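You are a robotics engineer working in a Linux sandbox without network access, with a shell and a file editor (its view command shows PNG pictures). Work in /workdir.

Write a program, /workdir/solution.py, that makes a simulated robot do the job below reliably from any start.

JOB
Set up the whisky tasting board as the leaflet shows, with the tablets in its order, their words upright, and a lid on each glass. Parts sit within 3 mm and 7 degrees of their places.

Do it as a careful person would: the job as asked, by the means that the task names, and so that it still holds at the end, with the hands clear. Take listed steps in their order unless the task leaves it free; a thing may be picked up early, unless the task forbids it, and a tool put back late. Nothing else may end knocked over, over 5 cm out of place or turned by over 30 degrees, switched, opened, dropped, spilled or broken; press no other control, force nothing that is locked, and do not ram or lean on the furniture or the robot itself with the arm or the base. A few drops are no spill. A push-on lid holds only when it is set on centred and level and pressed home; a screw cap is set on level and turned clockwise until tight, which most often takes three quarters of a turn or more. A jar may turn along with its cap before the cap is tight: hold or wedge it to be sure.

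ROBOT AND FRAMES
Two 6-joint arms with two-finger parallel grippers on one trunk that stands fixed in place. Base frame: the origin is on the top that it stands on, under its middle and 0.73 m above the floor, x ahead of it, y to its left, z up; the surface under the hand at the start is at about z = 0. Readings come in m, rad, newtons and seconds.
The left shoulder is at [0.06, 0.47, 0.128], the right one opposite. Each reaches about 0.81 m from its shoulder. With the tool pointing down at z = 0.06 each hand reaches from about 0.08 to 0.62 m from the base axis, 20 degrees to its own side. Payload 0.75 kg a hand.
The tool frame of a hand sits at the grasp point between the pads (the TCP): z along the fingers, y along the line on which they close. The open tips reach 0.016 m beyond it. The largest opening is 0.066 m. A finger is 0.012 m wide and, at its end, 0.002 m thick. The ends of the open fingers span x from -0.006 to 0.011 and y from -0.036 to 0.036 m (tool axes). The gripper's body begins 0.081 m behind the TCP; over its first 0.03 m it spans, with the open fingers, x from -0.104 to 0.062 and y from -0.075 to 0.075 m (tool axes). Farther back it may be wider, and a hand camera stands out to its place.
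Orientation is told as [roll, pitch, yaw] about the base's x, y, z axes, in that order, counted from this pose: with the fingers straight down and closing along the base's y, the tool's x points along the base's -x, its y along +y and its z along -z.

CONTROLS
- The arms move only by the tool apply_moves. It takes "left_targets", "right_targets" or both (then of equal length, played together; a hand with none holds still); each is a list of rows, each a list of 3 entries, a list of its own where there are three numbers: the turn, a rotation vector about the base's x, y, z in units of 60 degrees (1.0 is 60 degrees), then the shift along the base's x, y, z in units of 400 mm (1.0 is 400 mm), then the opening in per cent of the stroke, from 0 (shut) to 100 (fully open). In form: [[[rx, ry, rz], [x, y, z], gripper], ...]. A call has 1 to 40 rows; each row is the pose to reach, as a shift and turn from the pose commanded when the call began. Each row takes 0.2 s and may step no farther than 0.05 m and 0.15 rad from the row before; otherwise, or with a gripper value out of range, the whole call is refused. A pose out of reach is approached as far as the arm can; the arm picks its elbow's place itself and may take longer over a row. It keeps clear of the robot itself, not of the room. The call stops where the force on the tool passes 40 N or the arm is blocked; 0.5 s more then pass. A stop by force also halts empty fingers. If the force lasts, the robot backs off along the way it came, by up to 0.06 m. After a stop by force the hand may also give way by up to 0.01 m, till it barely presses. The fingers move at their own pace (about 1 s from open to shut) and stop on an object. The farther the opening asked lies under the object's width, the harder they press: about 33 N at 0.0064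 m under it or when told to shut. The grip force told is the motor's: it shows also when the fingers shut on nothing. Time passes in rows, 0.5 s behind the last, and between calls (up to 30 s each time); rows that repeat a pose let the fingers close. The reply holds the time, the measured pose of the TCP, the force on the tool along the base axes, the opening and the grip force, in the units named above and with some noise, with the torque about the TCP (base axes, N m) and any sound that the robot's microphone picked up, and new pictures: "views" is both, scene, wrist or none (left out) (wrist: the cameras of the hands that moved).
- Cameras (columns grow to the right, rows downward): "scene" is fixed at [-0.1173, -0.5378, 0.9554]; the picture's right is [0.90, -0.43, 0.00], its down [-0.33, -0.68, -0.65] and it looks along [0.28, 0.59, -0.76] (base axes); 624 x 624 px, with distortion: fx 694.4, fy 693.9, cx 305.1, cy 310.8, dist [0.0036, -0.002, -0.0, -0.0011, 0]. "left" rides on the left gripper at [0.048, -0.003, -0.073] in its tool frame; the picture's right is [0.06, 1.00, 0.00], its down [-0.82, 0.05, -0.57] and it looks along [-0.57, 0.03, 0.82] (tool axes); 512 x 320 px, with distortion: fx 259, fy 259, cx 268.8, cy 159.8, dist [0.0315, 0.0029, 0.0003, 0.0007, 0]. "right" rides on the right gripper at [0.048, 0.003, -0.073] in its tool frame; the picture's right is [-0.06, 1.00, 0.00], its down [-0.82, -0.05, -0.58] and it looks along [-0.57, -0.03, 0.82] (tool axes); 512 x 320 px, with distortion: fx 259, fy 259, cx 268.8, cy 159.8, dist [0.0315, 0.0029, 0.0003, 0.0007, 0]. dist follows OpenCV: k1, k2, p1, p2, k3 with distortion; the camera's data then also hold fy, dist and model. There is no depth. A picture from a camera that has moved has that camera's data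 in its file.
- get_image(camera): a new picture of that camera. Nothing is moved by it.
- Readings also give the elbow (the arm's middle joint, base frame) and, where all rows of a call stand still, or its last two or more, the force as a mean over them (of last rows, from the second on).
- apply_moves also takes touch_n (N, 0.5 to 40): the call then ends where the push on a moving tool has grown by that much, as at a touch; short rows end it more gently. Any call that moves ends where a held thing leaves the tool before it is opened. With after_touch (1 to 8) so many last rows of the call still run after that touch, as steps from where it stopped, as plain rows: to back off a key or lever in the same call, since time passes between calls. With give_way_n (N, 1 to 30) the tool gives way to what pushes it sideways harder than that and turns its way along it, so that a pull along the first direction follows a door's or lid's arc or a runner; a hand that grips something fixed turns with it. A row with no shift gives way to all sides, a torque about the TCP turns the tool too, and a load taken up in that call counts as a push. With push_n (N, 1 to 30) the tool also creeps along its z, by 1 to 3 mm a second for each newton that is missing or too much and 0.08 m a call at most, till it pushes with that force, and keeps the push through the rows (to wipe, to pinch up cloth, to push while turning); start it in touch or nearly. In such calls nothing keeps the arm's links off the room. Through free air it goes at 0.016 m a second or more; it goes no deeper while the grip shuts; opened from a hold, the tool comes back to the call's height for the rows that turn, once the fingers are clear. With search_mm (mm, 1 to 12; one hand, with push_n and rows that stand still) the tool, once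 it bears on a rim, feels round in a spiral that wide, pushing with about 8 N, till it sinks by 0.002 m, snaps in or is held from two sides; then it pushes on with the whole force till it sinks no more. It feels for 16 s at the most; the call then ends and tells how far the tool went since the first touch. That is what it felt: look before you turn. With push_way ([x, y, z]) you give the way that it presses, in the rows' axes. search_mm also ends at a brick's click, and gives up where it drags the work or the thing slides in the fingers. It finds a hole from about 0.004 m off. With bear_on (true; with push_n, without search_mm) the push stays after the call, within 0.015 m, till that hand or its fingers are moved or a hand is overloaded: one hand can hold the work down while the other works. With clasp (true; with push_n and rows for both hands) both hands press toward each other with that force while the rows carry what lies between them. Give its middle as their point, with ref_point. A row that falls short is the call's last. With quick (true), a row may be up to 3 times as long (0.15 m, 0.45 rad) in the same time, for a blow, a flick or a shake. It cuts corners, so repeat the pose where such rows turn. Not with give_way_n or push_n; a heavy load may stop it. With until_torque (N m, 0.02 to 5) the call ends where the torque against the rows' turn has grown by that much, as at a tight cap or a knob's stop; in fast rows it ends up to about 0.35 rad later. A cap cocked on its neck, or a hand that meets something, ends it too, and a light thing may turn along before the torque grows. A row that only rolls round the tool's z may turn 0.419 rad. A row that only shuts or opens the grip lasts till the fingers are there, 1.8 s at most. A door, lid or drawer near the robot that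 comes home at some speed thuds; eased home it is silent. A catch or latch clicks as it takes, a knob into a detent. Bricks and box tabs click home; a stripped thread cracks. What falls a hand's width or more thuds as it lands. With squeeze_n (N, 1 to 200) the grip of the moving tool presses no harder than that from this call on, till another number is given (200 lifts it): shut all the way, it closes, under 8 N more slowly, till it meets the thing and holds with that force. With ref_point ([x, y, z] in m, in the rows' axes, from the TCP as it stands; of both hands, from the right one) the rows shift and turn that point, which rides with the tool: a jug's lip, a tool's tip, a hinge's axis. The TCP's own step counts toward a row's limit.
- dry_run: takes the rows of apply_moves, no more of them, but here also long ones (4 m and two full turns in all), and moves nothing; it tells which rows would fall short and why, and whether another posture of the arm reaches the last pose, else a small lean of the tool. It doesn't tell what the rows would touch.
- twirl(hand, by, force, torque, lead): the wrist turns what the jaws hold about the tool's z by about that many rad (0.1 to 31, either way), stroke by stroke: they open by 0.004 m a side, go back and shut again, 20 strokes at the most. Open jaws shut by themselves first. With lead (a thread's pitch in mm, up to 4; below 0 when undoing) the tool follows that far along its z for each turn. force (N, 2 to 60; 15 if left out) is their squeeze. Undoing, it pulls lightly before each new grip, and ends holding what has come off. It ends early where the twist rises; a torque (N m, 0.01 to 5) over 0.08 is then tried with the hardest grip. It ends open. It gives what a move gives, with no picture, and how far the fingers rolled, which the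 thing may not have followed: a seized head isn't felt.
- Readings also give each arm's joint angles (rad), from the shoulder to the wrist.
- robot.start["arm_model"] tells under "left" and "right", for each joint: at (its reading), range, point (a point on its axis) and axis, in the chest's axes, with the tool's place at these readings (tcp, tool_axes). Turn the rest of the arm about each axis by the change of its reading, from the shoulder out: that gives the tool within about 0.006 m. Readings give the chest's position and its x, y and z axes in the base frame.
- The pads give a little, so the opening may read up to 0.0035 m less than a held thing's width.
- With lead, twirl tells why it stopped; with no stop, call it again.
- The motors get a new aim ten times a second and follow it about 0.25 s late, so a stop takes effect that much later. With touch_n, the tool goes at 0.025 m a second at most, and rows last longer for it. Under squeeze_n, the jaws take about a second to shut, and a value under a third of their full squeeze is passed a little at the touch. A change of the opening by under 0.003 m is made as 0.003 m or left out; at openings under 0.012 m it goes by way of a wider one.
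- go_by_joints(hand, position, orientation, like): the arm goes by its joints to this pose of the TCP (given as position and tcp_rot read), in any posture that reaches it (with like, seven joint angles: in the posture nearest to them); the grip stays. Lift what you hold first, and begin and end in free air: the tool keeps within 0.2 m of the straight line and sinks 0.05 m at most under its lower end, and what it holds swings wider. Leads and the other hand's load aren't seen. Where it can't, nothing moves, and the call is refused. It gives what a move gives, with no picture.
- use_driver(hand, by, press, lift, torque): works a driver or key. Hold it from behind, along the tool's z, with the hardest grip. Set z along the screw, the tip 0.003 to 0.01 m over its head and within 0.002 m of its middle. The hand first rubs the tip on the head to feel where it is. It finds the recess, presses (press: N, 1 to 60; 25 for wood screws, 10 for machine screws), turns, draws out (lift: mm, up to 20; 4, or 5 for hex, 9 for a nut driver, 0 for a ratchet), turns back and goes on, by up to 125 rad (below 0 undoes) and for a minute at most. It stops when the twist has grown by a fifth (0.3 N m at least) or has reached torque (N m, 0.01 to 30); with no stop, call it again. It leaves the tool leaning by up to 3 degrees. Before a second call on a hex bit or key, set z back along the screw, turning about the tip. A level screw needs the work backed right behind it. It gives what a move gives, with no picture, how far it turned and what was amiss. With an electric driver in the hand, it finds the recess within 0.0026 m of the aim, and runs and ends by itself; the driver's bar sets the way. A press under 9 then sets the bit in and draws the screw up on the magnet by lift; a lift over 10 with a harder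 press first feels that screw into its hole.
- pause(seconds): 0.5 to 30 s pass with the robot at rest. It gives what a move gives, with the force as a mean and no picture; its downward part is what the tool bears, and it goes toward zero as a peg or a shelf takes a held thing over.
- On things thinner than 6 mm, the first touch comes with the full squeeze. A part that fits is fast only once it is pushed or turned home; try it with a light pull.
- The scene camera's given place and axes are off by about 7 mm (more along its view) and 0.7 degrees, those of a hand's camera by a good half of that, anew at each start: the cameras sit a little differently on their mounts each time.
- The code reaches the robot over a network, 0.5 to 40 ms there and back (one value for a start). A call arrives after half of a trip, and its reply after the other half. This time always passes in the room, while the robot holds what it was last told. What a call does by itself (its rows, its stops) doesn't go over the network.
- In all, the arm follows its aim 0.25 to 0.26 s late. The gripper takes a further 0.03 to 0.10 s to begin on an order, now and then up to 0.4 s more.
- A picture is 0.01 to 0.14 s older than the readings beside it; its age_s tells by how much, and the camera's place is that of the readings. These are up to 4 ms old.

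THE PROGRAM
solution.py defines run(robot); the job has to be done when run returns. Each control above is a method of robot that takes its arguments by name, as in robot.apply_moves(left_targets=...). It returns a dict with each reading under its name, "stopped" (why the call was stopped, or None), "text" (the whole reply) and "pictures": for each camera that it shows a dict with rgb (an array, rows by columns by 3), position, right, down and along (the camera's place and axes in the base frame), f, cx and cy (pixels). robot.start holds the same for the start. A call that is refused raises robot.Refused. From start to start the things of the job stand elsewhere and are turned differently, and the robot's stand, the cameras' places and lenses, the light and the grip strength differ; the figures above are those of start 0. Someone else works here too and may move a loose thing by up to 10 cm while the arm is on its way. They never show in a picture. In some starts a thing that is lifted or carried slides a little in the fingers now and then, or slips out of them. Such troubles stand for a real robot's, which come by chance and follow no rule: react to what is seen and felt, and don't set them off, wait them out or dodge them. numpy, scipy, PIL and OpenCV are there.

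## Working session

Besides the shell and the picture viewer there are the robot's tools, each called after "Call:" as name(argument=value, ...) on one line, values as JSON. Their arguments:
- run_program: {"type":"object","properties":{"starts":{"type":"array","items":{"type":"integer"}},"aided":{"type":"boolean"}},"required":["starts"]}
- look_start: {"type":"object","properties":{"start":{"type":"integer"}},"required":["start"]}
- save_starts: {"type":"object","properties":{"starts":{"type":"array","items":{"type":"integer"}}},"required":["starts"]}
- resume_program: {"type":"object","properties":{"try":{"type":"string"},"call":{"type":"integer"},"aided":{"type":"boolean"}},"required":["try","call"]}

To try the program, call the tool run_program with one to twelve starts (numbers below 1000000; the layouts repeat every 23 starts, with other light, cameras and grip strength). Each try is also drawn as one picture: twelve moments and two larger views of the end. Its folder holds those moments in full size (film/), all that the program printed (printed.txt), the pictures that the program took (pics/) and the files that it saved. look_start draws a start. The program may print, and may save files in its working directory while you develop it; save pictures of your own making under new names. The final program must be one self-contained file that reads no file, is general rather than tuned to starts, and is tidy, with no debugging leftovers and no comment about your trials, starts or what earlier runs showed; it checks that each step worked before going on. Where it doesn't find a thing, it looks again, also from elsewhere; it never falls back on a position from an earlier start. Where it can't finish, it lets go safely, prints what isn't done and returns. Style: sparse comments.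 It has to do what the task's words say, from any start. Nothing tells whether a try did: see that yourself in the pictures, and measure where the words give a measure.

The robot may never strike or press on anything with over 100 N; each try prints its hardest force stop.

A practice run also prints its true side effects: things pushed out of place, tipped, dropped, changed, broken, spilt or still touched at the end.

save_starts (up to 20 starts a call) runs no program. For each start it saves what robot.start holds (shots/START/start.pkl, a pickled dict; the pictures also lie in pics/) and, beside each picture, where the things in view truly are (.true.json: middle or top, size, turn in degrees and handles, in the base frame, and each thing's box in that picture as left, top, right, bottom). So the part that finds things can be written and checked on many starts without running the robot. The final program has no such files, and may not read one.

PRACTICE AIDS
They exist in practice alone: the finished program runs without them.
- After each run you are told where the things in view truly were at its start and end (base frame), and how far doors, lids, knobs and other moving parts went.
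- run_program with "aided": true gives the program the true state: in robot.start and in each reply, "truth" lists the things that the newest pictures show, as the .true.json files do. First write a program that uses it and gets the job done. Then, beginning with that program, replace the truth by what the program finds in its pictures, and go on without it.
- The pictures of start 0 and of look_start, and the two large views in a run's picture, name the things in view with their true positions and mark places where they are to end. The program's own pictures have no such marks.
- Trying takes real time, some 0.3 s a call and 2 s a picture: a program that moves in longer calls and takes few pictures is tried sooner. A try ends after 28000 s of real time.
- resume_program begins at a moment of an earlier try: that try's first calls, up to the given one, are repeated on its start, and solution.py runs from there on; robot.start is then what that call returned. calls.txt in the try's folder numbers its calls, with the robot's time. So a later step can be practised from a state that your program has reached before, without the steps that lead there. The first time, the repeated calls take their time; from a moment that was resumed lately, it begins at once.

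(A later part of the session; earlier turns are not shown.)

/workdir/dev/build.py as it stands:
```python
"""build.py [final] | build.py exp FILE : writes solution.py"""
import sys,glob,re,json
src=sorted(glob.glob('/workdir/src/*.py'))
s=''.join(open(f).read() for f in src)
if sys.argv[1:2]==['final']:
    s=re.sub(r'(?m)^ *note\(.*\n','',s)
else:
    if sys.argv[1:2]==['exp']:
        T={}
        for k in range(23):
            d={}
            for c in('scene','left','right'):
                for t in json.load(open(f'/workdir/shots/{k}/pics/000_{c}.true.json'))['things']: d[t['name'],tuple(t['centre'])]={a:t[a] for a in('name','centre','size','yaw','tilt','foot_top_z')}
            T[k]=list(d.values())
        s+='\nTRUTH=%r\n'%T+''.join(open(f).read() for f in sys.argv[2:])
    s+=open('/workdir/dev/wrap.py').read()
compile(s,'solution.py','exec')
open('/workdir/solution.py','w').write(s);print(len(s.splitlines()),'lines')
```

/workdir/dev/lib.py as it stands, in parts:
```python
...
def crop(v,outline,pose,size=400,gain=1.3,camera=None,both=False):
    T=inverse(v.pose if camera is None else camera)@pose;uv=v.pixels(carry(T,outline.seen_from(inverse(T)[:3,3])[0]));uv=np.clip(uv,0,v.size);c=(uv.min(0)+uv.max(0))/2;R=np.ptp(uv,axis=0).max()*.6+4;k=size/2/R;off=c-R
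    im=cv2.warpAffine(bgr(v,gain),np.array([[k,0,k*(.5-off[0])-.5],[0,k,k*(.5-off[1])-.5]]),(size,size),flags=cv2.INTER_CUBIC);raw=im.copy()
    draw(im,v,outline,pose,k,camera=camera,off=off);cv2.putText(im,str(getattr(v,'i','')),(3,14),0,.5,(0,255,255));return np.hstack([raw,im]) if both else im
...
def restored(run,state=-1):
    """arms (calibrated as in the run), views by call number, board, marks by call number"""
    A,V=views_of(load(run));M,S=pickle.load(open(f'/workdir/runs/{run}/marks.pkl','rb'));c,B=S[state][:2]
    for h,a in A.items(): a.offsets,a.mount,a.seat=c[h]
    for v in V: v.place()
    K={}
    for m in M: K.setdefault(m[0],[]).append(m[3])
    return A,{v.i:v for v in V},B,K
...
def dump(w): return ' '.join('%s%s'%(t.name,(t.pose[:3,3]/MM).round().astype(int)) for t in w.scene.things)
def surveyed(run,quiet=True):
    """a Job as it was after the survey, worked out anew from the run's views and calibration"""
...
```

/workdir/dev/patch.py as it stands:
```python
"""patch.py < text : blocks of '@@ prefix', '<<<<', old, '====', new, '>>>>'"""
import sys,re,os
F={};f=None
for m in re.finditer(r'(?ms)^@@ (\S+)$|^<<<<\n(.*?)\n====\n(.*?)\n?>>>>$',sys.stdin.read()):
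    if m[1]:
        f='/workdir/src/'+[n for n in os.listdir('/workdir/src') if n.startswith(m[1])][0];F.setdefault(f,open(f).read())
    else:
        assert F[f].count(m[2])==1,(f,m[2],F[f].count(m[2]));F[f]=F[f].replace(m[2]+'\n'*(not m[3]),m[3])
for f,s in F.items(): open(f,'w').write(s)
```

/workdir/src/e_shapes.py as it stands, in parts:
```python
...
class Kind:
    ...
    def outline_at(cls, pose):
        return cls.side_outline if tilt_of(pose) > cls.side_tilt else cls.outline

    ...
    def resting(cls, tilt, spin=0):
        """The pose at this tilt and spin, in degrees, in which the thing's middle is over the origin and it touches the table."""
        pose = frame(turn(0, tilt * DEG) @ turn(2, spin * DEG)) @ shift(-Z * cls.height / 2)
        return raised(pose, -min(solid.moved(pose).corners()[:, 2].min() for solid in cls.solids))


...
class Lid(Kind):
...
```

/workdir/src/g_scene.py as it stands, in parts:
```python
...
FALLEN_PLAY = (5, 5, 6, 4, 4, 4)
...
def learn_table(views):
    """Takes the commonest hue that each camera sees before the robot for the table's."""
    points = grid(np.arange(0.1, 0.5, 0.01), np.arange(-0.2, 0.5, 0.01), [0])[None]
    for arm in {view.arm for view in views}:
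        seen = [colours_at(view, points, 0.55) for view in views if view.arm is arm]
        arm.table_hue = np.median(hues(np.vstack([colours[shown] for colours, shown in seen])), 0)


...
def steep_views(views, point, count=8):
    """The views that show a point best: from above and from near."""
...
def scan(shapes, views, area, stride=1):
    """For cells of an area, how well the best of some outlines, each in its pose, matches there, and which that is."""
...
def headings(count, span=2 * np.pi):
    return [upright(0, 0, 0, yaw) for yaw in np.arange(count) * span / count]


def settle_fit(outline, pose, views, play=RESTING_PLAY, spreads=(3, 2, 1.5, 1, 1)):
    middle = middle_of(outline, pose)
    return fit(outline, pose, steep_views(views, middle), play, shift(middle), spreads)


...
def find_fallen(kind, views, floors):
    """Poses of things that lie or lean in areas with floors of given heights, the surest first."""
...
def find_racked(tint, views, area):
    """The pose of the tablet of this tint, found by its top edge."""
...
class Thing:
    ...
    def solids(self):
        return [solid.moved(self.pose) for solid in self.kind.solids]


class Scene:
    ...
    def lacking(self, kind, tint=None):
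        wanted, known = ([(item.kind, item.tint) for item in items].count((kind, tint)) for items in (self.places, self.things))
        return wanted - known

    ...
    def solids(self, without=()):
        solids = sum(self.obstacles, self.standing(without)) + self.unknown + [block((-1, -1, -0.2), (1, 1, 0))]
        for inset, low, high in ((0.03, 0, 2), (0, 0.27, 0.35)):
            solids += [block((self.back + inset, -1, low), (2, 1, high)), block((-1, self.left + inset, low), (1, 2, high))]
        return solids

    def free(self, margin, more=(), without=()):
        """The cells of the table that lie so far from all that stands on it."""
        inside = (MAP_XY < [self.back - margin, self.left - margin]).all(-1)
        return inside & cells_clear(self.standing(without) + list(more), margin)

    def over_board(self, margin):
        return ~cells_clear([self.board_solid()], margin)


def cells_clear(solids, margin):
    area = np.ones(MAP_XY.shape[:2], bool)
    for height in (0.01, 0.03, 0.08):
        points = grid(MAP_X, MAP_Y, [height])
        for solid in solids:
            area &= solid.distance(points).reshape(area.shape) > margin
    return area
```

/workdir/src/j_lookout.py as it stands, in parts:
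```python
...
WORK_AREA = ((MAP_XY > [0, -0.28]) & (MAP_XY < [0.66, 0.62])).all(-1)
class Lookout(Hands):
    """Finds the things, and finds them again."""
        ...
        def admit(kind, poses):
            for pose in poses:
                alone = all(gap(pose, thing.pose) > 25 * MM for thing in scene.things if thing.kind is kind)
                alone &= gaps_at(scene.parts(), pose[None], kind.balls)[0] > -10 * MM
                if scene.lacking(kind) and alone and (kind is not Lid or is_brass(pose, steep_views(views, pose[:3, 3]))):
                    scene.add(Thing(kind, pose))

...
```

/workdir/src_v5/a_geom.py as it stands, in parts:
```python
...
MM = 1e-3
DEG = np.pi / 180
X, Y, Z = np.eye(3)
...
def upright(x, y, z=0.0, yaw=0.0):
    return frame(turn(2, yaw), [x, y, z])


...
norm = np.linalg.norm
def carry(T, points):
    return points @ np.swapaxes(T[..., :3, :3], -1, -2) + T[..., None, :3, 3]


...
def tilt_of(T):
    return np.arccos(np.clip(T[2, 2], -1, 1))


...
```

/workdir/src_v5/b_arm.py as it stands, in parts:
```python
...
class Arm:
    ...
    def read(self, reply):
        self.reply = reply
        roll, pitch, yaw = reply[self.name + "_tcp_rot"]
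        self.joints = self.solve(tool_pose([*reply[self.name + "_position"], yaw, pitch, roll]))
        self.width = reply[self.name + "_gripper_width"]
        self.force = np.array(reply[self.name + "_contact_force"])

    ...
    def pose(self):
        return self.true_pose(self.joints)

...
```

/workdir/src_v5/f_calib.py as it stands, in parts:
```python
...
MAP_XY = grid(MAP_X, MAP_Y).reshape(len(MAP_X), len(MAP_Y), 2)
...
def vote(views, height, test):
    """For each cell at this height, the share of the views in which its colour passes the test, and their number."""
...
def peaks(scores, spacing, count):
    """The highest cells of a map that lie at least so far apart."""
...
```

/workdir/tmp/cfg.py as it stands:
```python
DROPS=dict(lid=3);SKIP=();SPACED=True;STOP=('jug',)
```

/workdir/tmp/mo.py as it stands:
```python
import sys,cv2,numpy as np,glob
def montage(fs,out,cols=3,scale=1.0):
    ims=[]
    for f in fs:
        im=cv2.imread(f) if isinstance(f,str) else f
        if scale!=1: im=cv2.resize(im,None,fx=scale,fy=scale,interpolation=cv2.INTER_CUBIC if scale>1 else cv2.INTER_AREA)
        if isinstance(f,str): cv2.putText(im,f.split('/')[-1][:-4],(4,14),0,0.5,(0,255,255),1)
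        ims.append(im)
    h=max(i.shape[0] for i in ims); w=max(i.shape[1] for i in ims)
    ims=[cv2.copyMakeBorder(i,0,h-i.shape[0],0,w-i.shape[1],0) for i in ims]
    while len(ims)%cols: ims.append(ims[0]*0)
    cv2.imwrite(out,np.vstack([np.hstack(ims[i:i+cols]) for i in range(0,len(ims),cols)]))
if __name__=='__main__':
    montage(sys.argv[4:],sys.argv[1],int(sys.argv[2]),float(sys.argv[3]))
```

```bash
cd /workdir && sleep 60; tail -3 tmp/o0.txt | cut -c1-200; kill -- -$(cat /tmp/bash_jobs.1000/77af8b67f844/pid); cat > tmp/s7.py <<'E'
exec(open('/workdir/dev/lib.py').read())
import cProfile,pstats
fm=Lookout.find_missing
class Stop(Exception): pass
def once(s,v): fm(s,v);print(dump(s));raise Stop
Lookout.find_missing=once
p=cProfile.Profile();p.enable()
try: surveyed(sys.argv[1],False)
except Stop: pass
p.disable();pstats.Stats(p).sort_stats('cumtime').print_stats(12)
E
python3 tmp/s7.py 021_start9 | cut -c1-250 | grep -v "^$"
```

```text
018_start82 10 err [1. 2. 2. 3. 3. 4. 2. 3. 2. 2.] tab [(0.72, 0.92), (0.71, 0.87), (0.56, 0.97)] obst 5 20s
018_start85 10 err [1. 1. 1. 1. 1. 1. 1. 1. 1. 1.] tab [(0.7, 0.9), (0.67, 0.92), (0.47, 0.94)] obst 4 22s
021_start5 10 err [2. 2. 3. 2. 5. 3. 2. 2. 3. 4.] tab [(0.57, 0.93), (0.58, 0.87), (0.49, 1.0)] obst 4 23s
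order ('yellow', 'red', 'blue') 0.96 [ 0.26 -0.66  0.74  0.03 -0.05  0.35]
tablet? yellow [264. 322.] 0.6392572 0.87
tablet? red [264. 250.] 0.6322725 0.83
tablet? blue [264. 391.] 0.5759758 0.91
found? glass [387. 490.] 0 0.58 0.75 0.75 3.09
found? glass [492. -62.] 0 0.57 0.65 0.68 2.11
found? lid [201. 217.] 0 0.59 0.96 0.95 1.25
found? lid [129. 262.] 0 0.59 0.98 0.98 0.92
found? lid [477. 142.] 0 0.58 0.91 0.93 1.58
found? lid [ 330. -434.] 0 0.51 0.56 0.57 1.89
found? lid [ 456. -434.] 0 0.51 0.70 0.59 17.23
found? jug [300. -62.] 0 0.53 0.83 0.84 0.54
fallen? glass [(0.38, [259.0, 423.0, 43.0], 97), (0.34, [288.0, 232.0, 34.0], 93), (0.33, [375.0, 247.0, 34.0], 32), (0.31, [576.0, 184.0, 24.0], 42)]
yellow tablet[264 321   5] red tablet[264 251   5] blue tablet[264 391   5] glass[385 491  -1] glass[490 -63   1] lid[200 219   0] lid[128 262   0] lid[478 143   3] jug[300 -63   3]
         117038765 function calls (117038678 primitive calls) in 222.764 seconds
   Ordered by: cumulative time
   List reduced from 450 to 12 due to restriction <12>
   ncalls  tottime  percall  cumtime  percall filename:lineno(function)
        1    0.000    0.000  222.764  222.764 <string>:67(surveyed)
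        1    0.000    0.000  220.456  220.456 /workdir/src/j_lookout.py:48(survey)
        1    0.000    0.000  217.431  217.431 /workdir/tmp/s7.py:5(once)
        1    0.003    0.003  217.430  217.430 /workdir/src/j_lookout.py:74(find_missing)
        6    0.458    0.076  205.351   34.225 /workdir/src/g_scene.py:55(scan)
    30798   25.800    0.001  198.395    0.006 /workdir/src/d_view.py:250(match)
        1    0.002    0.002  188.097  188.097 /workdir/src/g_scene.py:111(find_fallen)
   177132   17.534    0.000   70.851    0.000 /workdir/src/d_view.py:180(seen_from)
   417830   30.119    0.000   34.316    0.000 /workdir/src/d_view.py:71(pixels)
        4    0.000    0.000   22.414    5.603 /workdir/src/g_scene.py:94(find_upright)
   244032   14.378    0.000   20.686    0.000 /workdir/src/d_view.py:83(shows)
```

```bash
cd /workdir && cat > tmp/s8.py <<'E'
exec(open('/workdir/dev/lib.py').read())
run=sys.argv[1];A,V,B,K=restored(run,0);W=[v for i,v in V.items() if i<=76];learn_table(W)
area=norm(MAP_XY-[.325,.455],axis=-1)<.09;kind=Glass
rests=[T@kind.resting(t) for t in kind.falls for T in headings(int(30*np.sin(t*DEG))+1)];shapes=[(kind.outline_at(r),r) for r in rests]
sc,pk=scan(shapes,W,area,2)
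for c in peaks(sc,.012,14):
    o,r=shapes[pk[c]];f=settle_fit(o,upright(*MAP_XY[c])@r,W,FALLEN_PLAY,(5,4,3,2,1.5,1,1));print(MAP_XY[c]/MM,'%.2f'%sc[c],round(tilt_of(r)/DEG),'->','%.2f'%f.support,f.count,(f.pose[:3,3]/MM).round(),round(tilt_of(f.pose)/DEG))
T=[m for i in range(450,460) for m in K.get(i,[])][0];f=settle_fit(kind.side_outline,T,W,FALLEN_PLAY);print('true',f.support,f.count,carry(T,Z[None]*.0625)/MM)
montage([crop(v,kind.side_outline,f.pose,300,1.1) for v in steep_views(W,carry(T,Z[None]*.0625)[0],8)],'tmp/a.png',4)
E
python3 tmp/s8.py 021_start9
```

```text
[372. 514.] 0.51 25 -> 0.70 503 [385. 486.   0.] 3
[384. 514.] 0.48 25 -> 0.70 500 [385. 486.   0.] 3
[402. 472.] 0.47 25 -> 0.70 503 [386. 485.   0.] 3
[360. 496.] 0.45 25 -> 0.70 501 [384. 485.   0.] 3
[408. 484.] 0.45 25 -> 0.70 501 [386. 485.   0.] 3
[390. 466.] 0.42 25 -> 0.70 501 [386. 484.   0.] 3
[378. 466.] 0.41 25 -> 0.70 504 [385. 484.   0.] 3
[360. 508.] 0.41 25 -> 0.66 516 [383. 486.   0.] 3
[360. 484.] 0.41 25 -> 0.69 561 [384. 485.   0.] 3
[366. 472.] 0.40 25 -> 0.69 562 [384. 485.   0.] 3
[396. 508.] 0.34 25 -> 0.52 483 [393. 505.  -1.] 7
[330. 460.] 0.30 88 -> 0.68 731 [277. 485.  27.] 88
[354. 370.] 0.26 88 -> 0.22 795 [292. 381.  24.] 86
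[336. 472.] 0.25 88 -> 0.35 805 [274. 483.  21.] 89
true 0.33742846207446364 581 [[128.24 261.34  62.33]]
```

View /workdir/tmp/a.png

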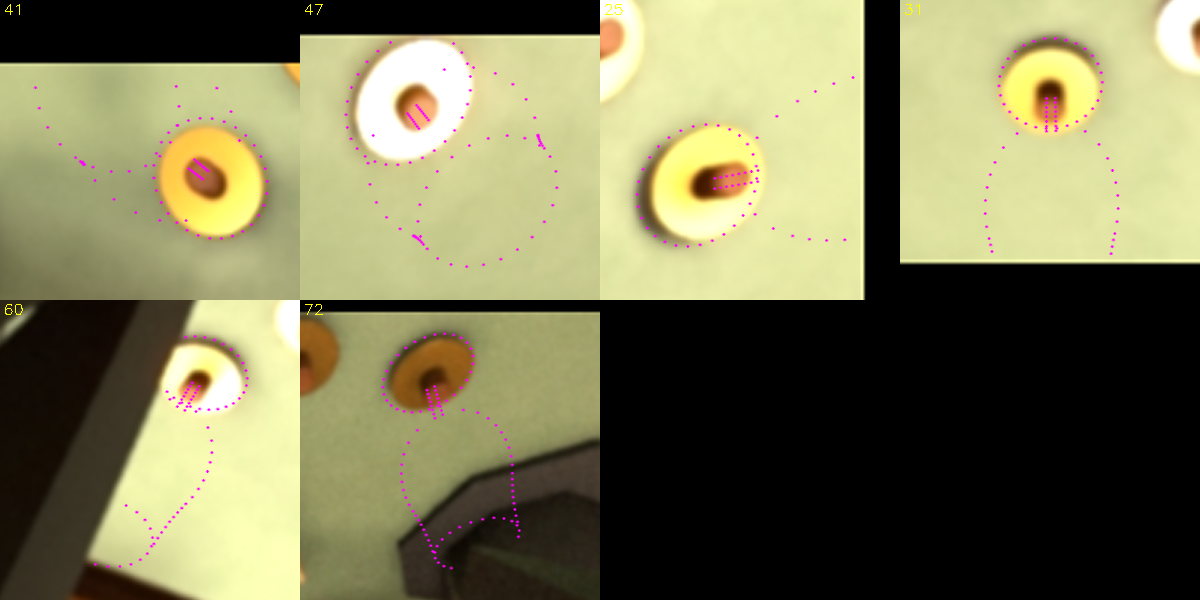

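```bash
cd /workdir && python3 dev/patch.py <<'E'
@@ j_
<<<<
            area = WORK_AREA & (counts > 2) & cells_clear(alike, 14 * MM)
            admit(kind, find_fallen(kind, views, [(0, area), (19 * MM, area & scene.over_board(0.05))]))
====
            area, bare = seen & (counts > 2) & cells_clear(alike, 14 * MM) & self.free(-12 * MM), self.free(22 * MM)
            admit(kind, find_fallen(kind, views, [(0, area & bare), (0, area & ~bare), (19 * MM, area & scene.over_board(0.05))]))
>>>>
<<<<
        scene, (_, counts) = self.scene, vote(views, 0.0, is_table)
====
        scene, (_, counts) = self.scene, vote(views, 0.0, is_table)
        seen = WORK_AREA & (counts > 1)
>>>>
<<<<
find_racked(tint, views, counts > 1)
====
find_racked(tint, views, seen)
>>>>
<<<<
area & (counts > 1), scene.lacking(kind)
====
area & seen, scene.lacking(kind)
>>>>
E
sed -i 's/^p=cProfile.*/t0=time.time()/; s/^p.disable.*/print(time.time()-t0)/' tmp/s7.py; (python3 tmp/s7.py 015_start55 | tail -3 > tmp/o0.txt &  python3 tmp/s7.py 021_start9 | tail -3; wait; cat tmp/o0.txt) | cut -c1-250; grep -E "^(274|313|347) MOVE" -A3 runs/021_start9/notes.txt | head -5
```

```text
fallen? glass [(0.62, [277.0, 485.0, 26.0], 88), (0.38, [259.0, 423.0, 43.0], 97), (0.35, [336.0, -269.0, 36.0], 89), (0.34, [288.0, 232.0, 34.0], 93)]
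yellow tablet[264 321   5] red tablet[264 251   5] blue tablet[264 391   5] glass[385 491  -1] glass[490 -63   1] lid[200 219   0] lid[128 262   0] lid[478 143   3] jug[300 -63   3] glass[277 485  26]
239.40019989013672
fallen? glass [(0.64, [276.0, 485.0, 29.0], 91), (0.36, [258.0, 220.0, 41.0], 95), (0.35, [408.0, 350.0, 33.0], 88), (0.35, [285.0, 420.0, 48.0], 98)]
yellow tablet[264 321   5] red tablet[264 251   5] blue tablet[264 392   5] glass[490 -63   2] glass[385 491   0] lid[200 219   0] lid[128 262   0] lid[479 143   1] jug[300 -64   2] glass[276 485  29]
173.66296696662903
274 MOVE glass left 0.01 pitch 0.00 0.09 from [385.6  490.57  -0.08] to [378.24 171.66  14.  ] True
275 arrived 3.43
276 refit glass [0.89, 0.89] 84 [ 0.1  0.  -0.   1.2  0.2 -1.7] 
278   step 4.00 [-0.2  0.1  0.2  0.4 -0.1  8.5] [2.  0.6 1.5] 0.00
--
```

```bash
cd /workdir && python3 dev/patch.py <<'E'
@@ j_
<<<<
            admit(kind, find_fallen(kind, views, [(0, area & bare), (0, area & ~bare), (19 * MM, area & scene.over_board(0.05))]))
====
            floors = [(0, area & bare), (0, area & ~bare), (19 * MM, area & scene.over_board(0.05))]
            admit(kind, find_fallen(kind, views, floors[:1], kind.lying[:1]))
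            if scene.lacking(kind):
                admit(kind, find_fallen(kind, views, floors, kind.falls))
>>>>
<<<<
~cells_clear(glass.solids(), 0))]))
====
~cells_clear(glass.solids(), 0))], Lid.falls))
>>>>
@@ g_
<<<<
def find_fallen(kind, views, floors):
====
def find_fallen(kind, views, floors, tilts):
>>>>
<<<<
for tilt in kind.falls for T
====
for tilt in tilts for T
>>>>
E
python3 tmp/s7.py 021_start9 | tail -3 | cut -c1-200; echo "DROPS=dict(glass=3);SKIP=();SPACED=True;STOP=('lid',)" > tmp/cfg.py; python3 dev/build.py exp tmp/drop.py tmp/cfg.py; rm -rf runs/00* runs/022*/pics runs/023*/pics runs/021*/pics
```

```text
fallen? glass [(0.62, [277.0, 485.0, 26.0], 88), (0.58, [277.0, 485.0, 26.0], 88), (0.37, [317.0, 480.0, 23.0], 93), (0.35, [336.0, -269.0, 36.0], 89)]
yellow tablet[264 321   5] red tablet[264 251   5] blue tablet[264 391   5] glass[385 491  -1] glass[490 -63   1] lid[200 219   0] lid[128 262   0] lid[478 143   3] jug[300 -63   3] glass[277 485  26]
53.71886467933655
2223 lines
```

Call:
run_program(starts=[0,6,7,10,16,13], aided=true)

```text
start 0: the program ran to its end; ended at 842 s after 495 calls; force stops 0; side effects: none; picture: runs/024_start0/film.png
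truly, at the start (base frame, m): tasting board middle [0.381, 0.131, 0.012], turned -80.0 degrees; nosing glass middle [0.452, 0.46, 0.063], turned 172.0 degrees; nosing lid middle [0.098, 0.15, 0.013], turned -116.0 degrees; yellow tablet middle [0.213, 0.27, 0.027], turned -90.0 degrees; nosing glass middle [0.337, 0.374, 0.063], turned 101.0 degrees; nosing lid middle [0.152, 0.046, 0.013], turned -66.0 degrees; red tablet middle [0.213, 0.2, 0.027], turned -90.0 degrees; nosing glass middle [0.41, -0.148, 0.063], turned 134.0 degrees; nosing lid middle [0.118, -0.12, 0.013], turned 62.0 degrees; blue tablet middle [0.213, 0.34, 0.027], turned -90.0 degrees; little jug middle [0.225, -0.06, 0.034], turned 113.0 degrees; perished seal middle [0.408, -0.49, 0.004], turned 90.0 degrees; optic top middle [0.408, -0.41, 0.01], turned 90.0 degrees; sight glass middle [0.408, -0.33, 0.026], turned 90.0 degrees; optic leaflet middle [0.577, -0.37, 0.133], turned -90.0 degrees; corked nut middle [0.408, -0.26, 0.021], turned 90.0 degrees
truly, at the end (base frame, m): tasting board middle [0.381, 0.13, 0.012], turned -80.0 degrees; nosing glass middle [0.405, 0.098, 0.077], turned 165.0 degrees; nosing lid middle [0.098, 0.15, 0.013], turned -116.0 degrees; yellow tablet middle [0.32, 0.246, 0.031], turned -80.0 degrees; nosing glass middle [0.391, 0.177, 0.077], turned 180.0 degrees; nosing lid middle [0.152, 0.046, 0.013], turned -66.0 degrees; red tablet middle [0.333, 0.168, 0.031], turned -80.0 degrees; nosing glass middle [0.376, 0.258, 0.077], turned 130.0 degrees; nosing lid middle [0.118, -0.12, 0.013], turned 62.0 degrees; blue tablet middle [0.348, 0.088, 0.031], turned -80.0 degrees; little jug middle [0.225, -0.06, 0.034], turned 113.0 degrees; optic top middle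 [0.408, -0.41, 0.01], turned 90.0 degrees; new seal middle [0.278, -0.49, 0.004], turned 90.0 degrees; sight glass middle [0.408, -0.33, 0.026], turned 90.0 degrees; perished seal middle [0.408, -0.49, 0.004], turned 90.0 degrees; optic leaflet middle [0.577, -0.37, 0.133], turned -90.0 degrees

start 6: the program ran to its end; ended at 653 s after 390 calls; force stops 0; side effects: none; picture: runs/024_start6/film.png
truly, at the start (base frame, m): tasting board middle [0.33, 0.178, 0.012], turned -96.0 degrees; nosing glass middle [0.097, 0.23, 0.063], turned 129.0 degrees; nosing lid middle [0.233, -0.047, 0.013], turned 51.0 degrees; yellow tablet middle [0.213, 0.27, 0.027], turned -90.0 degrees; nosing glass middle [0.414, 0.437, 0.063], turned 63.0 degrees; nosing lid middle [0.197, 0.098, 0.013], turned -170.0 degrees; red tablet middle [0.213, 0.2, 0.027], turned -90.0 degrees; nosing glass middle [0.388, -0.148, 0.063], turned 52.0 degrees; nosing lid middle [0.105, 0.105, 0.013], turned -159.0 degrees; blue tablet middle [0.213, 0.34, 0.027], turned -90.0 degrees; little jug middle [0.138, -0.156, 0.034], turned -163.0 degrees; scrap tray middle [0.278, -0.235, 0.011], turned -90.0 degrees; tasting board leaflet middle [0.554, 0.14, 0.133], turned -93.0 degrees; corked nut middle [0.408, -0.26, 0.021], turned 90.0 degrees; sight glass middle [0.408, -0.33, 0.026], turned 90.0 degrees
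truly, at the end (base frame, m): tasting board middle [0.331, 0.178, 0.012], turned -96.0 degrees; nosing glass middle [0.354, 0.221, 0.077], turned 101.0 degrees; nosing lid middle [0.233, -0.047, 0.013], turned 51.0 degrees; yellow tablet middle [0.303, 0.307, 0.031], turned -96.0 degrees; nosing glass middle [0.344, 0.143, 0.077], turned 52.0 degrees; nosing lid middle [0.197, 0.098, 0.013], turned -170.0 degrees; red tablet middle [0.295, 0.227, 0.031], turned -97.0 degrees; nosing glass middle [0.362, 0.302, 0.077], turned 60.0 degrees; nosing lid middle [0.105, 0.105, 0.013], turned -159.0 degrees; blue tablet middle [0.287, 0.147, 0.031], turned -96.0 degrees; little jug middle [0.138, -0.156, 0.034], turned -163.0 degrees; optic top middle [0.408, -0.41, 0.01], turned 90.0 degrees; sight glass middle [0.408, -0.33, 0.026], turned 90.0 degrees; new seal middle [0.278, -0.49, 0.004], turned 90.0 degrees; perished seal middle [0.408, -0.49, 0.004], turned 90.0 degrees; optic leaflet middle [0.577, -0.37, 0.133], turned -90.0 degrees

start 7: the program ran to its end; ended at 896 s after 503 calls; force stops 0; side effects: none; picture: runs/024_start7/film.png
truly, at the start (base frame, m): tasting board middle [0.374, 0.216, 0.012], turned -86.0 degrees; nosing glass middle [0.326, 0.461, 0.063], turned -33.0 degrees; nosing lid middle [0.211, 0.128, 0.013], turned -159.0 degrees; yellow tablet middle [0.213, 0.32, 0.027], turned -90.0 degrees; nosing glass middle [0.487, 0.445, 0.063], turned 63.0 degrees; nosing lid middle [0.257, -0.002, 0.013], turned -122.0 degrees; red tablet middle [0.213, 0.25, 0.027], turned -90.0 degrees; nosing glass middle [0.364, -0.014, 0.063], turned -17.0 degrees; nosing lid middle [0.428, -0.143, 0.013], turned -159.0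 degrees; blue tablet middle [0.213, 0.39, 0.027], turned -90.0 degrees; little jug middle [0.131, 0.033, 0.034], turned -149.0 degrees; perished seal middle [0.408, -0.44, 0.004], turned 90.0 degrees; optic top middle [0.408, -0.36, 0.01], turned 90.0 degrees; optic leaflet middle [0.577, -0.32, 0.133], turned -90.0 degrees; sight glass middle [0.408, -0.28, 0.026], turned 90.0 degrees; corked nut middle [0.408, -0.21, 0.021], turned 90.0 degrees
truly, at the end (base frame, m): tasting board middle [0.373, 0.215, 0.012], turned -86.0 degrees; nosing glass middle [0.389, 0.261, 0.077], turned -24.0 degrees; nosing lid middle [0.211, 0.128, 0.013], turned -159.0 degrees; yellow tablet middle [0.324, 0.337, 0.031], turned -86.0 degrees; nosing glass middle [0.394, 0.181, 0.077], turned 60.0 degrees; nosing lid middle [0.257, -0.002, 0.013], turned -122.0 degrees; red tablet middle [0.33, 0.256, 0.031], turned -86.0 degrees; nosing glass middle [0.382, 0.341, 0.077], turned -5.0 degrees; nosing lid middle [0.428, -0.143, 0.013], turned -159.0 degrees; blue tablet middle [0.336, 0.178, 0.031], turned -86.0 degrees; little jug middle [0.131, 0.033, 0.034], turned -149.0 degrees; perished seal middle [0.408, -0.44, 0.004], turned 90.0 degrees; optic top middle [0.408, -0.36, 0.01], turned 90.0 degrees; sight glass middle [0.408, -0.28, 0.026], turned 90.0 degrees; optic leaflet middle [0.577, -0.32, 0.133], turned -90.0 degrees; corked nut middle [0.408, -0.21, 0.021], turned 90.0 degrees

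start 10: the program ran to its end; ended at 732 s after 432 calls; force stops 0; side effects: none; picture: runs/024_start10/film.png
truly, at the start (base frame, m): tasting board middle [0.41, 0.158, 0.012], turned -94.0 degrees; nosing glass middle [0.2, 0.31, 0.063], turned -53.0 degrees; nosing lid middle [0.218, 0.011, 0.013], turned 37.0 degrees; yellow tablet middle [0.263, 0.27, 0.027], turned -90.0 degrees; nosing glass middle [0.459, 0.412, 0.063], turned -155.0 degrees; nosing lid middle [0.168, 0.169, 0.013], turned 4.0 degrees; red tablet middle [0.263, 0.2, 0.027], turned -90.0 degrees; nosing glass middle [0.436, -0.07, 0.063], turned -69.0 degrees; nosing lid middle [0.107, -0.039, 0.013], turned -102.0 degrees; blue tablet middle [0.263, 0.34, 0.027], turned -90.0 degrees; little jug middle [0.289, -0.126, 0.034], turned -1.0 degrees; scrap tray middle [0.328, -0.235, 0.011], turned -90.0 degrees; tasting board leaflet middle [0.607, 0.107, 0.133], turned -90.0 degrees; corked nut middle [0.458, -0.26, 0.021], turned 90.0 degrees; sight glass middle [0.458, -0.33, 0.026], turned 90.0 degrees; optic top middle [0.458, -0.41, 0.01], turned 90.0 degrees
truly, at the end (base frame, m): tasting board middle [0.409, 0.158, 0.012], turned -94.0 degrees; nosing glass middle [0.43, 0.201, 0.077], turned -57.0 degrees; nosing lid middle [0.21, 0.007, 0.013], turned 8.0 degrees; yellow tablet middle [0.378, 0.286, 0.031], turned -94.0 degrees; nosing glass middle [0.424, 0.123, 0.077], turned -154.0 degrees; nosing lid middle [0.163, 0.18, 0.013], turned 4.0 degrees; red tablet middle [0.372, 0.206, 0.031], turned -94.0 degrees; nosing glass middle [0.435, 0.283, 0.077], turned -33.0 degrees; nosing lid middle [0.107, -0.039, 0.013], turned -102.0 degrees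; blue tablet middle [0.367, 0.126, 0.031], turned -94.0 degrees; little jug middle [0.289, -0.126, 0.034], turned -1.0 degrees; new seal middle [0.328, -0.49, 0.004], turned 90.0 degrees; optic top middle [0.458, -0.41, 0.01], turned 90.0 degrees; sight glass middle [0.458, -0.33, 0.026], turned 90.0 degrees; perished seal middle [0.458, -0.49, 0.004], turned 90.0 degrees; scrap tray middle [0.328, -0.235, 0.011], turned -90.0 degrees

start 16: the program ran to its end; ended at 737 s after 434 calls; force stops 0; side effects: none; picture: runs/024_start16/film.png
truly, at the start (base frame, m): tasting board middle [0.384, 0.223, 0.012], turned -104.0 degrees; nosing glass middle [0.296, 0.508, 0.063], turned 75.0 degrees; nosing lid middle [0.343, -0.013, 0.013], turned 93.0 degrees; yellow tablet middle [0.263, 0.32, 0.027], turned -90.0 degrees; nosing glass middle [0.44, 0.456, 0.063], turned -42.0 degrees; nosing lid middle [0.117, 0.347, 0.013], turned 130.0 degrees; red tablet middle [0.263, 0.25, 0.027], turned -90.0 degrees; nosing glass middle [0.445, -0.054, 0.063], turned -40.0 degrees; nosing lid middle [0.141, 0.061, 0.013], turned -171.0 degrees; blue tablet middle [0.263, 0.39, 0.027], turned -90.0 degrees; little jug middle [0.163, -0.058, 0.034], turned 166.0 degrees; perished seal middle [0.458, -0.44, 0.004], turned 90.0 degrees; new seal middle [0.328, -0.44, 0.004], turned 90.0 degrees; optic top middle [0.458, -0.36, 0.01], turned 90.0 degrees; sight glass middle [0.458, -0.28, 0.026], turned 90.0 degrees; optic leaflet middle [0.627, -0.32, 0.133], turned -90.0 degrees
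truly, at the end (base frame, m): tasting board middle [0.384, 0.223, 0.012], turned -104.0 degrees; nosing glass middle [0.412, 0.263, 0.077], turned 73.0 degrees; nosing lid middle [0.343, -0.013, 0.013], turned 93.0 degrees; yellow tablet middle [0.375, 0.354, 0.031], turned -105.0 degrees; nosing glass middle [0.393, 0.185, 0.077], turned -31.0 degrees; nosing lid middle [0.117, 0.347, 0.013], turned 130.0 degrees; red tablet middle [0.356, 0.276, 0.031], turned -105.0 degrees; nosing glass middle [0.431, 0.339, 0.077], turned 79.0 degrees; nosing lid middle [0.141, 0.061, 0.013], turned -171.0 degrees; blue tablet middle [0.337, 0.199, 0.031], turned -104.0 degrees; little jug middle [0.163, -0.058, 0.034], turned 166.0 degrees; new seal middle [0.328, -0.44, 0.004], turned 90.0 degrees; perished seal middle [0.458, -0.44, 0.004], turned 90.0 degrees; optic top middle [0.458, -0.36, 0.01], turned 90.0 degrees; sight glass middle [0.458, -0.28, 0.026], turned 90.0 degrees; optic leaflet middle [0.627, -0.32, 0.133], turned -90.0 degrees

start 13: the program ran to its end; ended at 931 s after 518 calls; force stops 0; side effects: none; picture: runs/024_start13/film.png
truly, at the start (base frame, m): tasting board middle [0.374, 0.202, 0.012], turned -87.0 degrees; nosing glass middle [0.565, 0.449, 0.063], turned -18.0 degrees; nosing lid middle [0.269, -0.069, 0.013], turned -109.0 degrees; yellow tablet middle [0.213, 0.27, 0.027], turned -90.0 degrees; nosing glass middle [0.439, 0.517, 0.063], turned -164.0 degrees; nosing lid middle [0.085, 0.226, 0.013], turned 170.0 degrees; red tablet middle [0.213, 0.2, 0.027], turned -90.0 degrees; nosing glass middle [0.382, -0.115, 0.063], turned -171.0 degrees; nosing lid middle [0.177, -0.068, 0.013], turned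 -92.0 degrees; blue tablet middle [0.213, 0.34, 0.027], turned -90.0 degrees; little jug middle [0.141, 0.076, 0.034], turned -25.0 degrees; perished seal middle [0.408, -0.49, 0.004], turned 90.0 degrees; optic top middle [0.408, -0.41, 0.01], turned 90.0 degrees; sight glass middle [0.408, -0.33, 0.026], turned 90.0 degrees; new seal middle [0.278, -0.49, 0.004], turned 90.0 degrees; optic leaflet middle [0.577, -0.37, 0.133], turned -90.0 degrees
truly, at the end (base frame, m): tasting board middle [0.373, 0.202, 0.012], turned -87.0 degrees; nosing glass middle [0.389, 0.248, 0.077], turned -166.0 degrees; nosing lid middle [0.269, -0.069, 0.013], turned -109.0 degrees; yellow tablet middle [0.327, 0.324, 0.031], turned -87.0 degrees; nosing glass middle [0.394, 0.168, 0.077], turned -127.0 degrees; nosing lid middle [0.085, 0.226, 0.013], turned 170.0 degrees; red tablet middle [0.331, 0.245, 0.031], turned -87.0 degrees; nosing glass middle [0.386, 0.328, 0.077], turned -111.0 degrees; nosing lid middle [0.18, -0.128, 0.013], turned -90.0 degrees; blue tablet middle [0.335, 0.165, 0.031], turned -87.0 degrees; little jug middle [0.141, 0.077, 0.034], turned -26.0 degrees; optic top middle [0.408, -0.41, 0.01], turned 90.0 degrees; sight glass middle [0.408, -0.33, 0.026], turned 90.0 degrees; new seal middle [0.278, -0.49, 0.004], turned 90.0 degrees; perished seal middle [0.408, -0.49, 0.004], turned 90.0 degrees; optic leaflet middle [0.577, -0.37, 0.133], turned -90.0 degrees
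```

```bash
cd /workdir && python3 dev/ev.py 024
```

```text
024_start0 
  212 DROP glass []
    230 glass left 0 p-0 -0 from [448 465 1] to [405 103 14 ] True
    271 glass left 0 p0 0 from [388 238 24] to [390 182 14 ] True
  285 DROP glass [('glass', [402, 162, 81], 29)]
    302 fallen? [(0.39, [505, 122, 26], 86), (0.38, [489, 272, 28], 87)]
    302 fallen? [(0.74, [400, 186, 39], 84), (0.73, [400, 186, 39], 84)]
    302 glass left 9 p-20 -15 from [399 186 38] to [287 376 26] False
    328 glass left 4 p40 -48 from [287 377 25] to [318 346 0] False
    355 glass left 0 p0 0 from [319 346 1] to [390 182 14 ] True
    387 glass right 2 p-10 -10 from [ 413 -143 0] to [249 34 0] False
  402 DROP glass []
    420 glass right 2 p-0 -0 from [ 385 -120 0] to [114 -44 0] False
    454 glass left 0 p-0 -0 from [113 -44 -1] to [375 261 14 ] True
024_start10 
  205 DROP glass [('glass', [436, 244, 91], 24)]
    224 glass left 0 p0 0 from [446 419 0] to [423 124 14 ] True
    261 glass left 0 p10 10 from [195 311 -1] to [428 204 14 ] True
  276 DROP glass []
    292 glass left 0 p0 0 from [309 262 -0] to [428 204 14 ] True
    324 glass right 2 p-10 -10 from [435 -67 0] to [144 43 0] False
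  339 DROP glass [('glass', [233, 121, 28], 88)]
    357 fallen? [(0.78, [246, 62, 25], 87), (0.77, [246, 62, 25], 87)]
    357 glass left 4 p48 -38 from [245 61 24] to [249 79 0] False
    389 glass left 0 p-0 -0 from [247 77 -0] to [433 284 14 ] True
024_start13 
  207 DROP glass []
    223 glass left 0 p0 -0 from [453 330 0] to [395 163 14 ] True
    257 glass left 0 p-10 -10 from [570 444 1] to [392 243 14 ] True
  271 DROP glass [('glass', [372, 560, 28], 88)]
    287 fallen? [(0.5, [439, 571, 16], 90), (0.45, [714, 430, 15], 89)]
    287 fallen? [(0.67, [438, 572, 25], 87), (0.66, [438, 572, 25], 87)]
    287 glass left 10 p0 1 from [438 572 25] to [311 424 26] False
    317 glass left 4 p38 -48 from [310 427 28] to [294 442 0] False
  342 TROUBLE the glass is not where it was
    357 glass left 0 p-0 0 from [294 439 0] to [392 243 14 ] True
    389 glass right 1 p-0 -0 from [ 381 -119 0] to [237 -11 0] False
  408 DROP glass [('glass', [160, 3, 28], 88)]
    426 fallen? [(0.63, [218, 27, 30], 90), (0.62, [218, 27, 30], 90)]
    426 glass right 7 p-0 1 from [218 27 29] to [ 59 -154 26] False
    455 glass right 4 p-39 50 from [ 59 -152 28] to [114 -41 0] False
    481 glass left 0 p0 0 from [113 -41 -1] to [388 323 14 ] True
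024_start16 
  194 DROP glass [('glass', [412, 220, 91], 28)]
    214 glass left 0 p-0 0 from [439 455 -0] to [388 185 14 ] True
    254 glass left 0 p-0 -0 from [289 508 -1] to [407 263 14 ] True
  271 DROP glass []
    288 glass left 0 p-0 0 from [331 486 -0] to [407 263 14 ] True
    319 glass left 3 p-30 -30 from [440 -52 1] to [426 341 14 ] True
  336 DROP glass [('glass', [518, 285, 57], 54)]
    354 fallen? [(0.35, [538, 319, 27], 88), (0.35, [544, 244, 18], 87)]
    354 fallen? [(0.66, [471, 315, 23], 55), (0.51, [467, 318, 29], 58)]
    354 glass left 7 p-9 -50 from [470 314 22] to [389 469 4] False
  386 TROUBLE the glass is not where it was
    402 glass left 0 p0 0 from [381 466 -0] to [426 341 14 ] True
024_start6 
  196 DROP glass []
    213 glass left 0 p0 0 from [423 358 0] to [340 143 14 ] True
    255 glass left 0 p10 9 from [ 91 231 -0] to [348 223 14 ] True
  269 DROP glass []
    286 glass right 2 p0 -0 from [ 385 -146 1] to [186 25 0] False
  304 DROP glass []
    322 glass right 2 p0 0 from [ 365 -128 0] to [141 16 0] False
    352 glass left 0 p0 0 from [142 17 -1] to [355 303 14 ] True
024_start7 
  205 DROP glass [('glass', [471, 280, 72], 35)]
    222 fallen? [(0.31, [211, 268, 22], 83), (0.29, [207, 364, 24], 85)]
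    222 fallen? [(0.62, [433, 264, 23], 36), (0.48, [430, 264, 24], 37)]
    222 glass left 3 p9 44 from [432 264 23] to [267 175 0] False
    249 glass left 0 p-0 0 from [268 174 -0] to [391 179 14 ] True
  260 TROUBLE carrying was stopped: stopped in row 5 (left hand): the held thing left the tool; the commanded pose is now 
    277 glass left 0 p-0 -0 from [322 459 0 ] to [390 179 14 ] True
  286 TROUBLE lifting the glass was stopped
    303 glass left 0 p0 0 from [268 173 -1] to [390 179 14 ] True
    341 glass left 0 p0 0 from [326 457 0] to [385 259 14 ] True
  355 DROP glass []
    372 glass left 0 p0 0 from [326 454 0] to [385 259 14 ] True
    409 glass left 0 p-10 -10 from [359 -16 -1] to [379 339 14 ] True
  422 DROP glass [('glass', [477, 306, 64], 40)]
    438 fallen? [(0.36, [697, 390, 20], 90), (0.34, [528, 337, 30], 93)]
    438 fallen? [(0.61, [436, 289, 20], 40), (0.55, [432, 291, 20], 41)]
    438 glass left 6 p9 48 from [435 289 19] to [477 424 0] False
    468 glass left 0 p-0 0 from [477 424 -0] to [378 338 14 ] True
```

```bash
cd /workdir && python3 dev/build.py && rm -rf src_v5 && cp -r src src_v5 && rm -rf runs/024*/pics
```

```text
2168 lines
```

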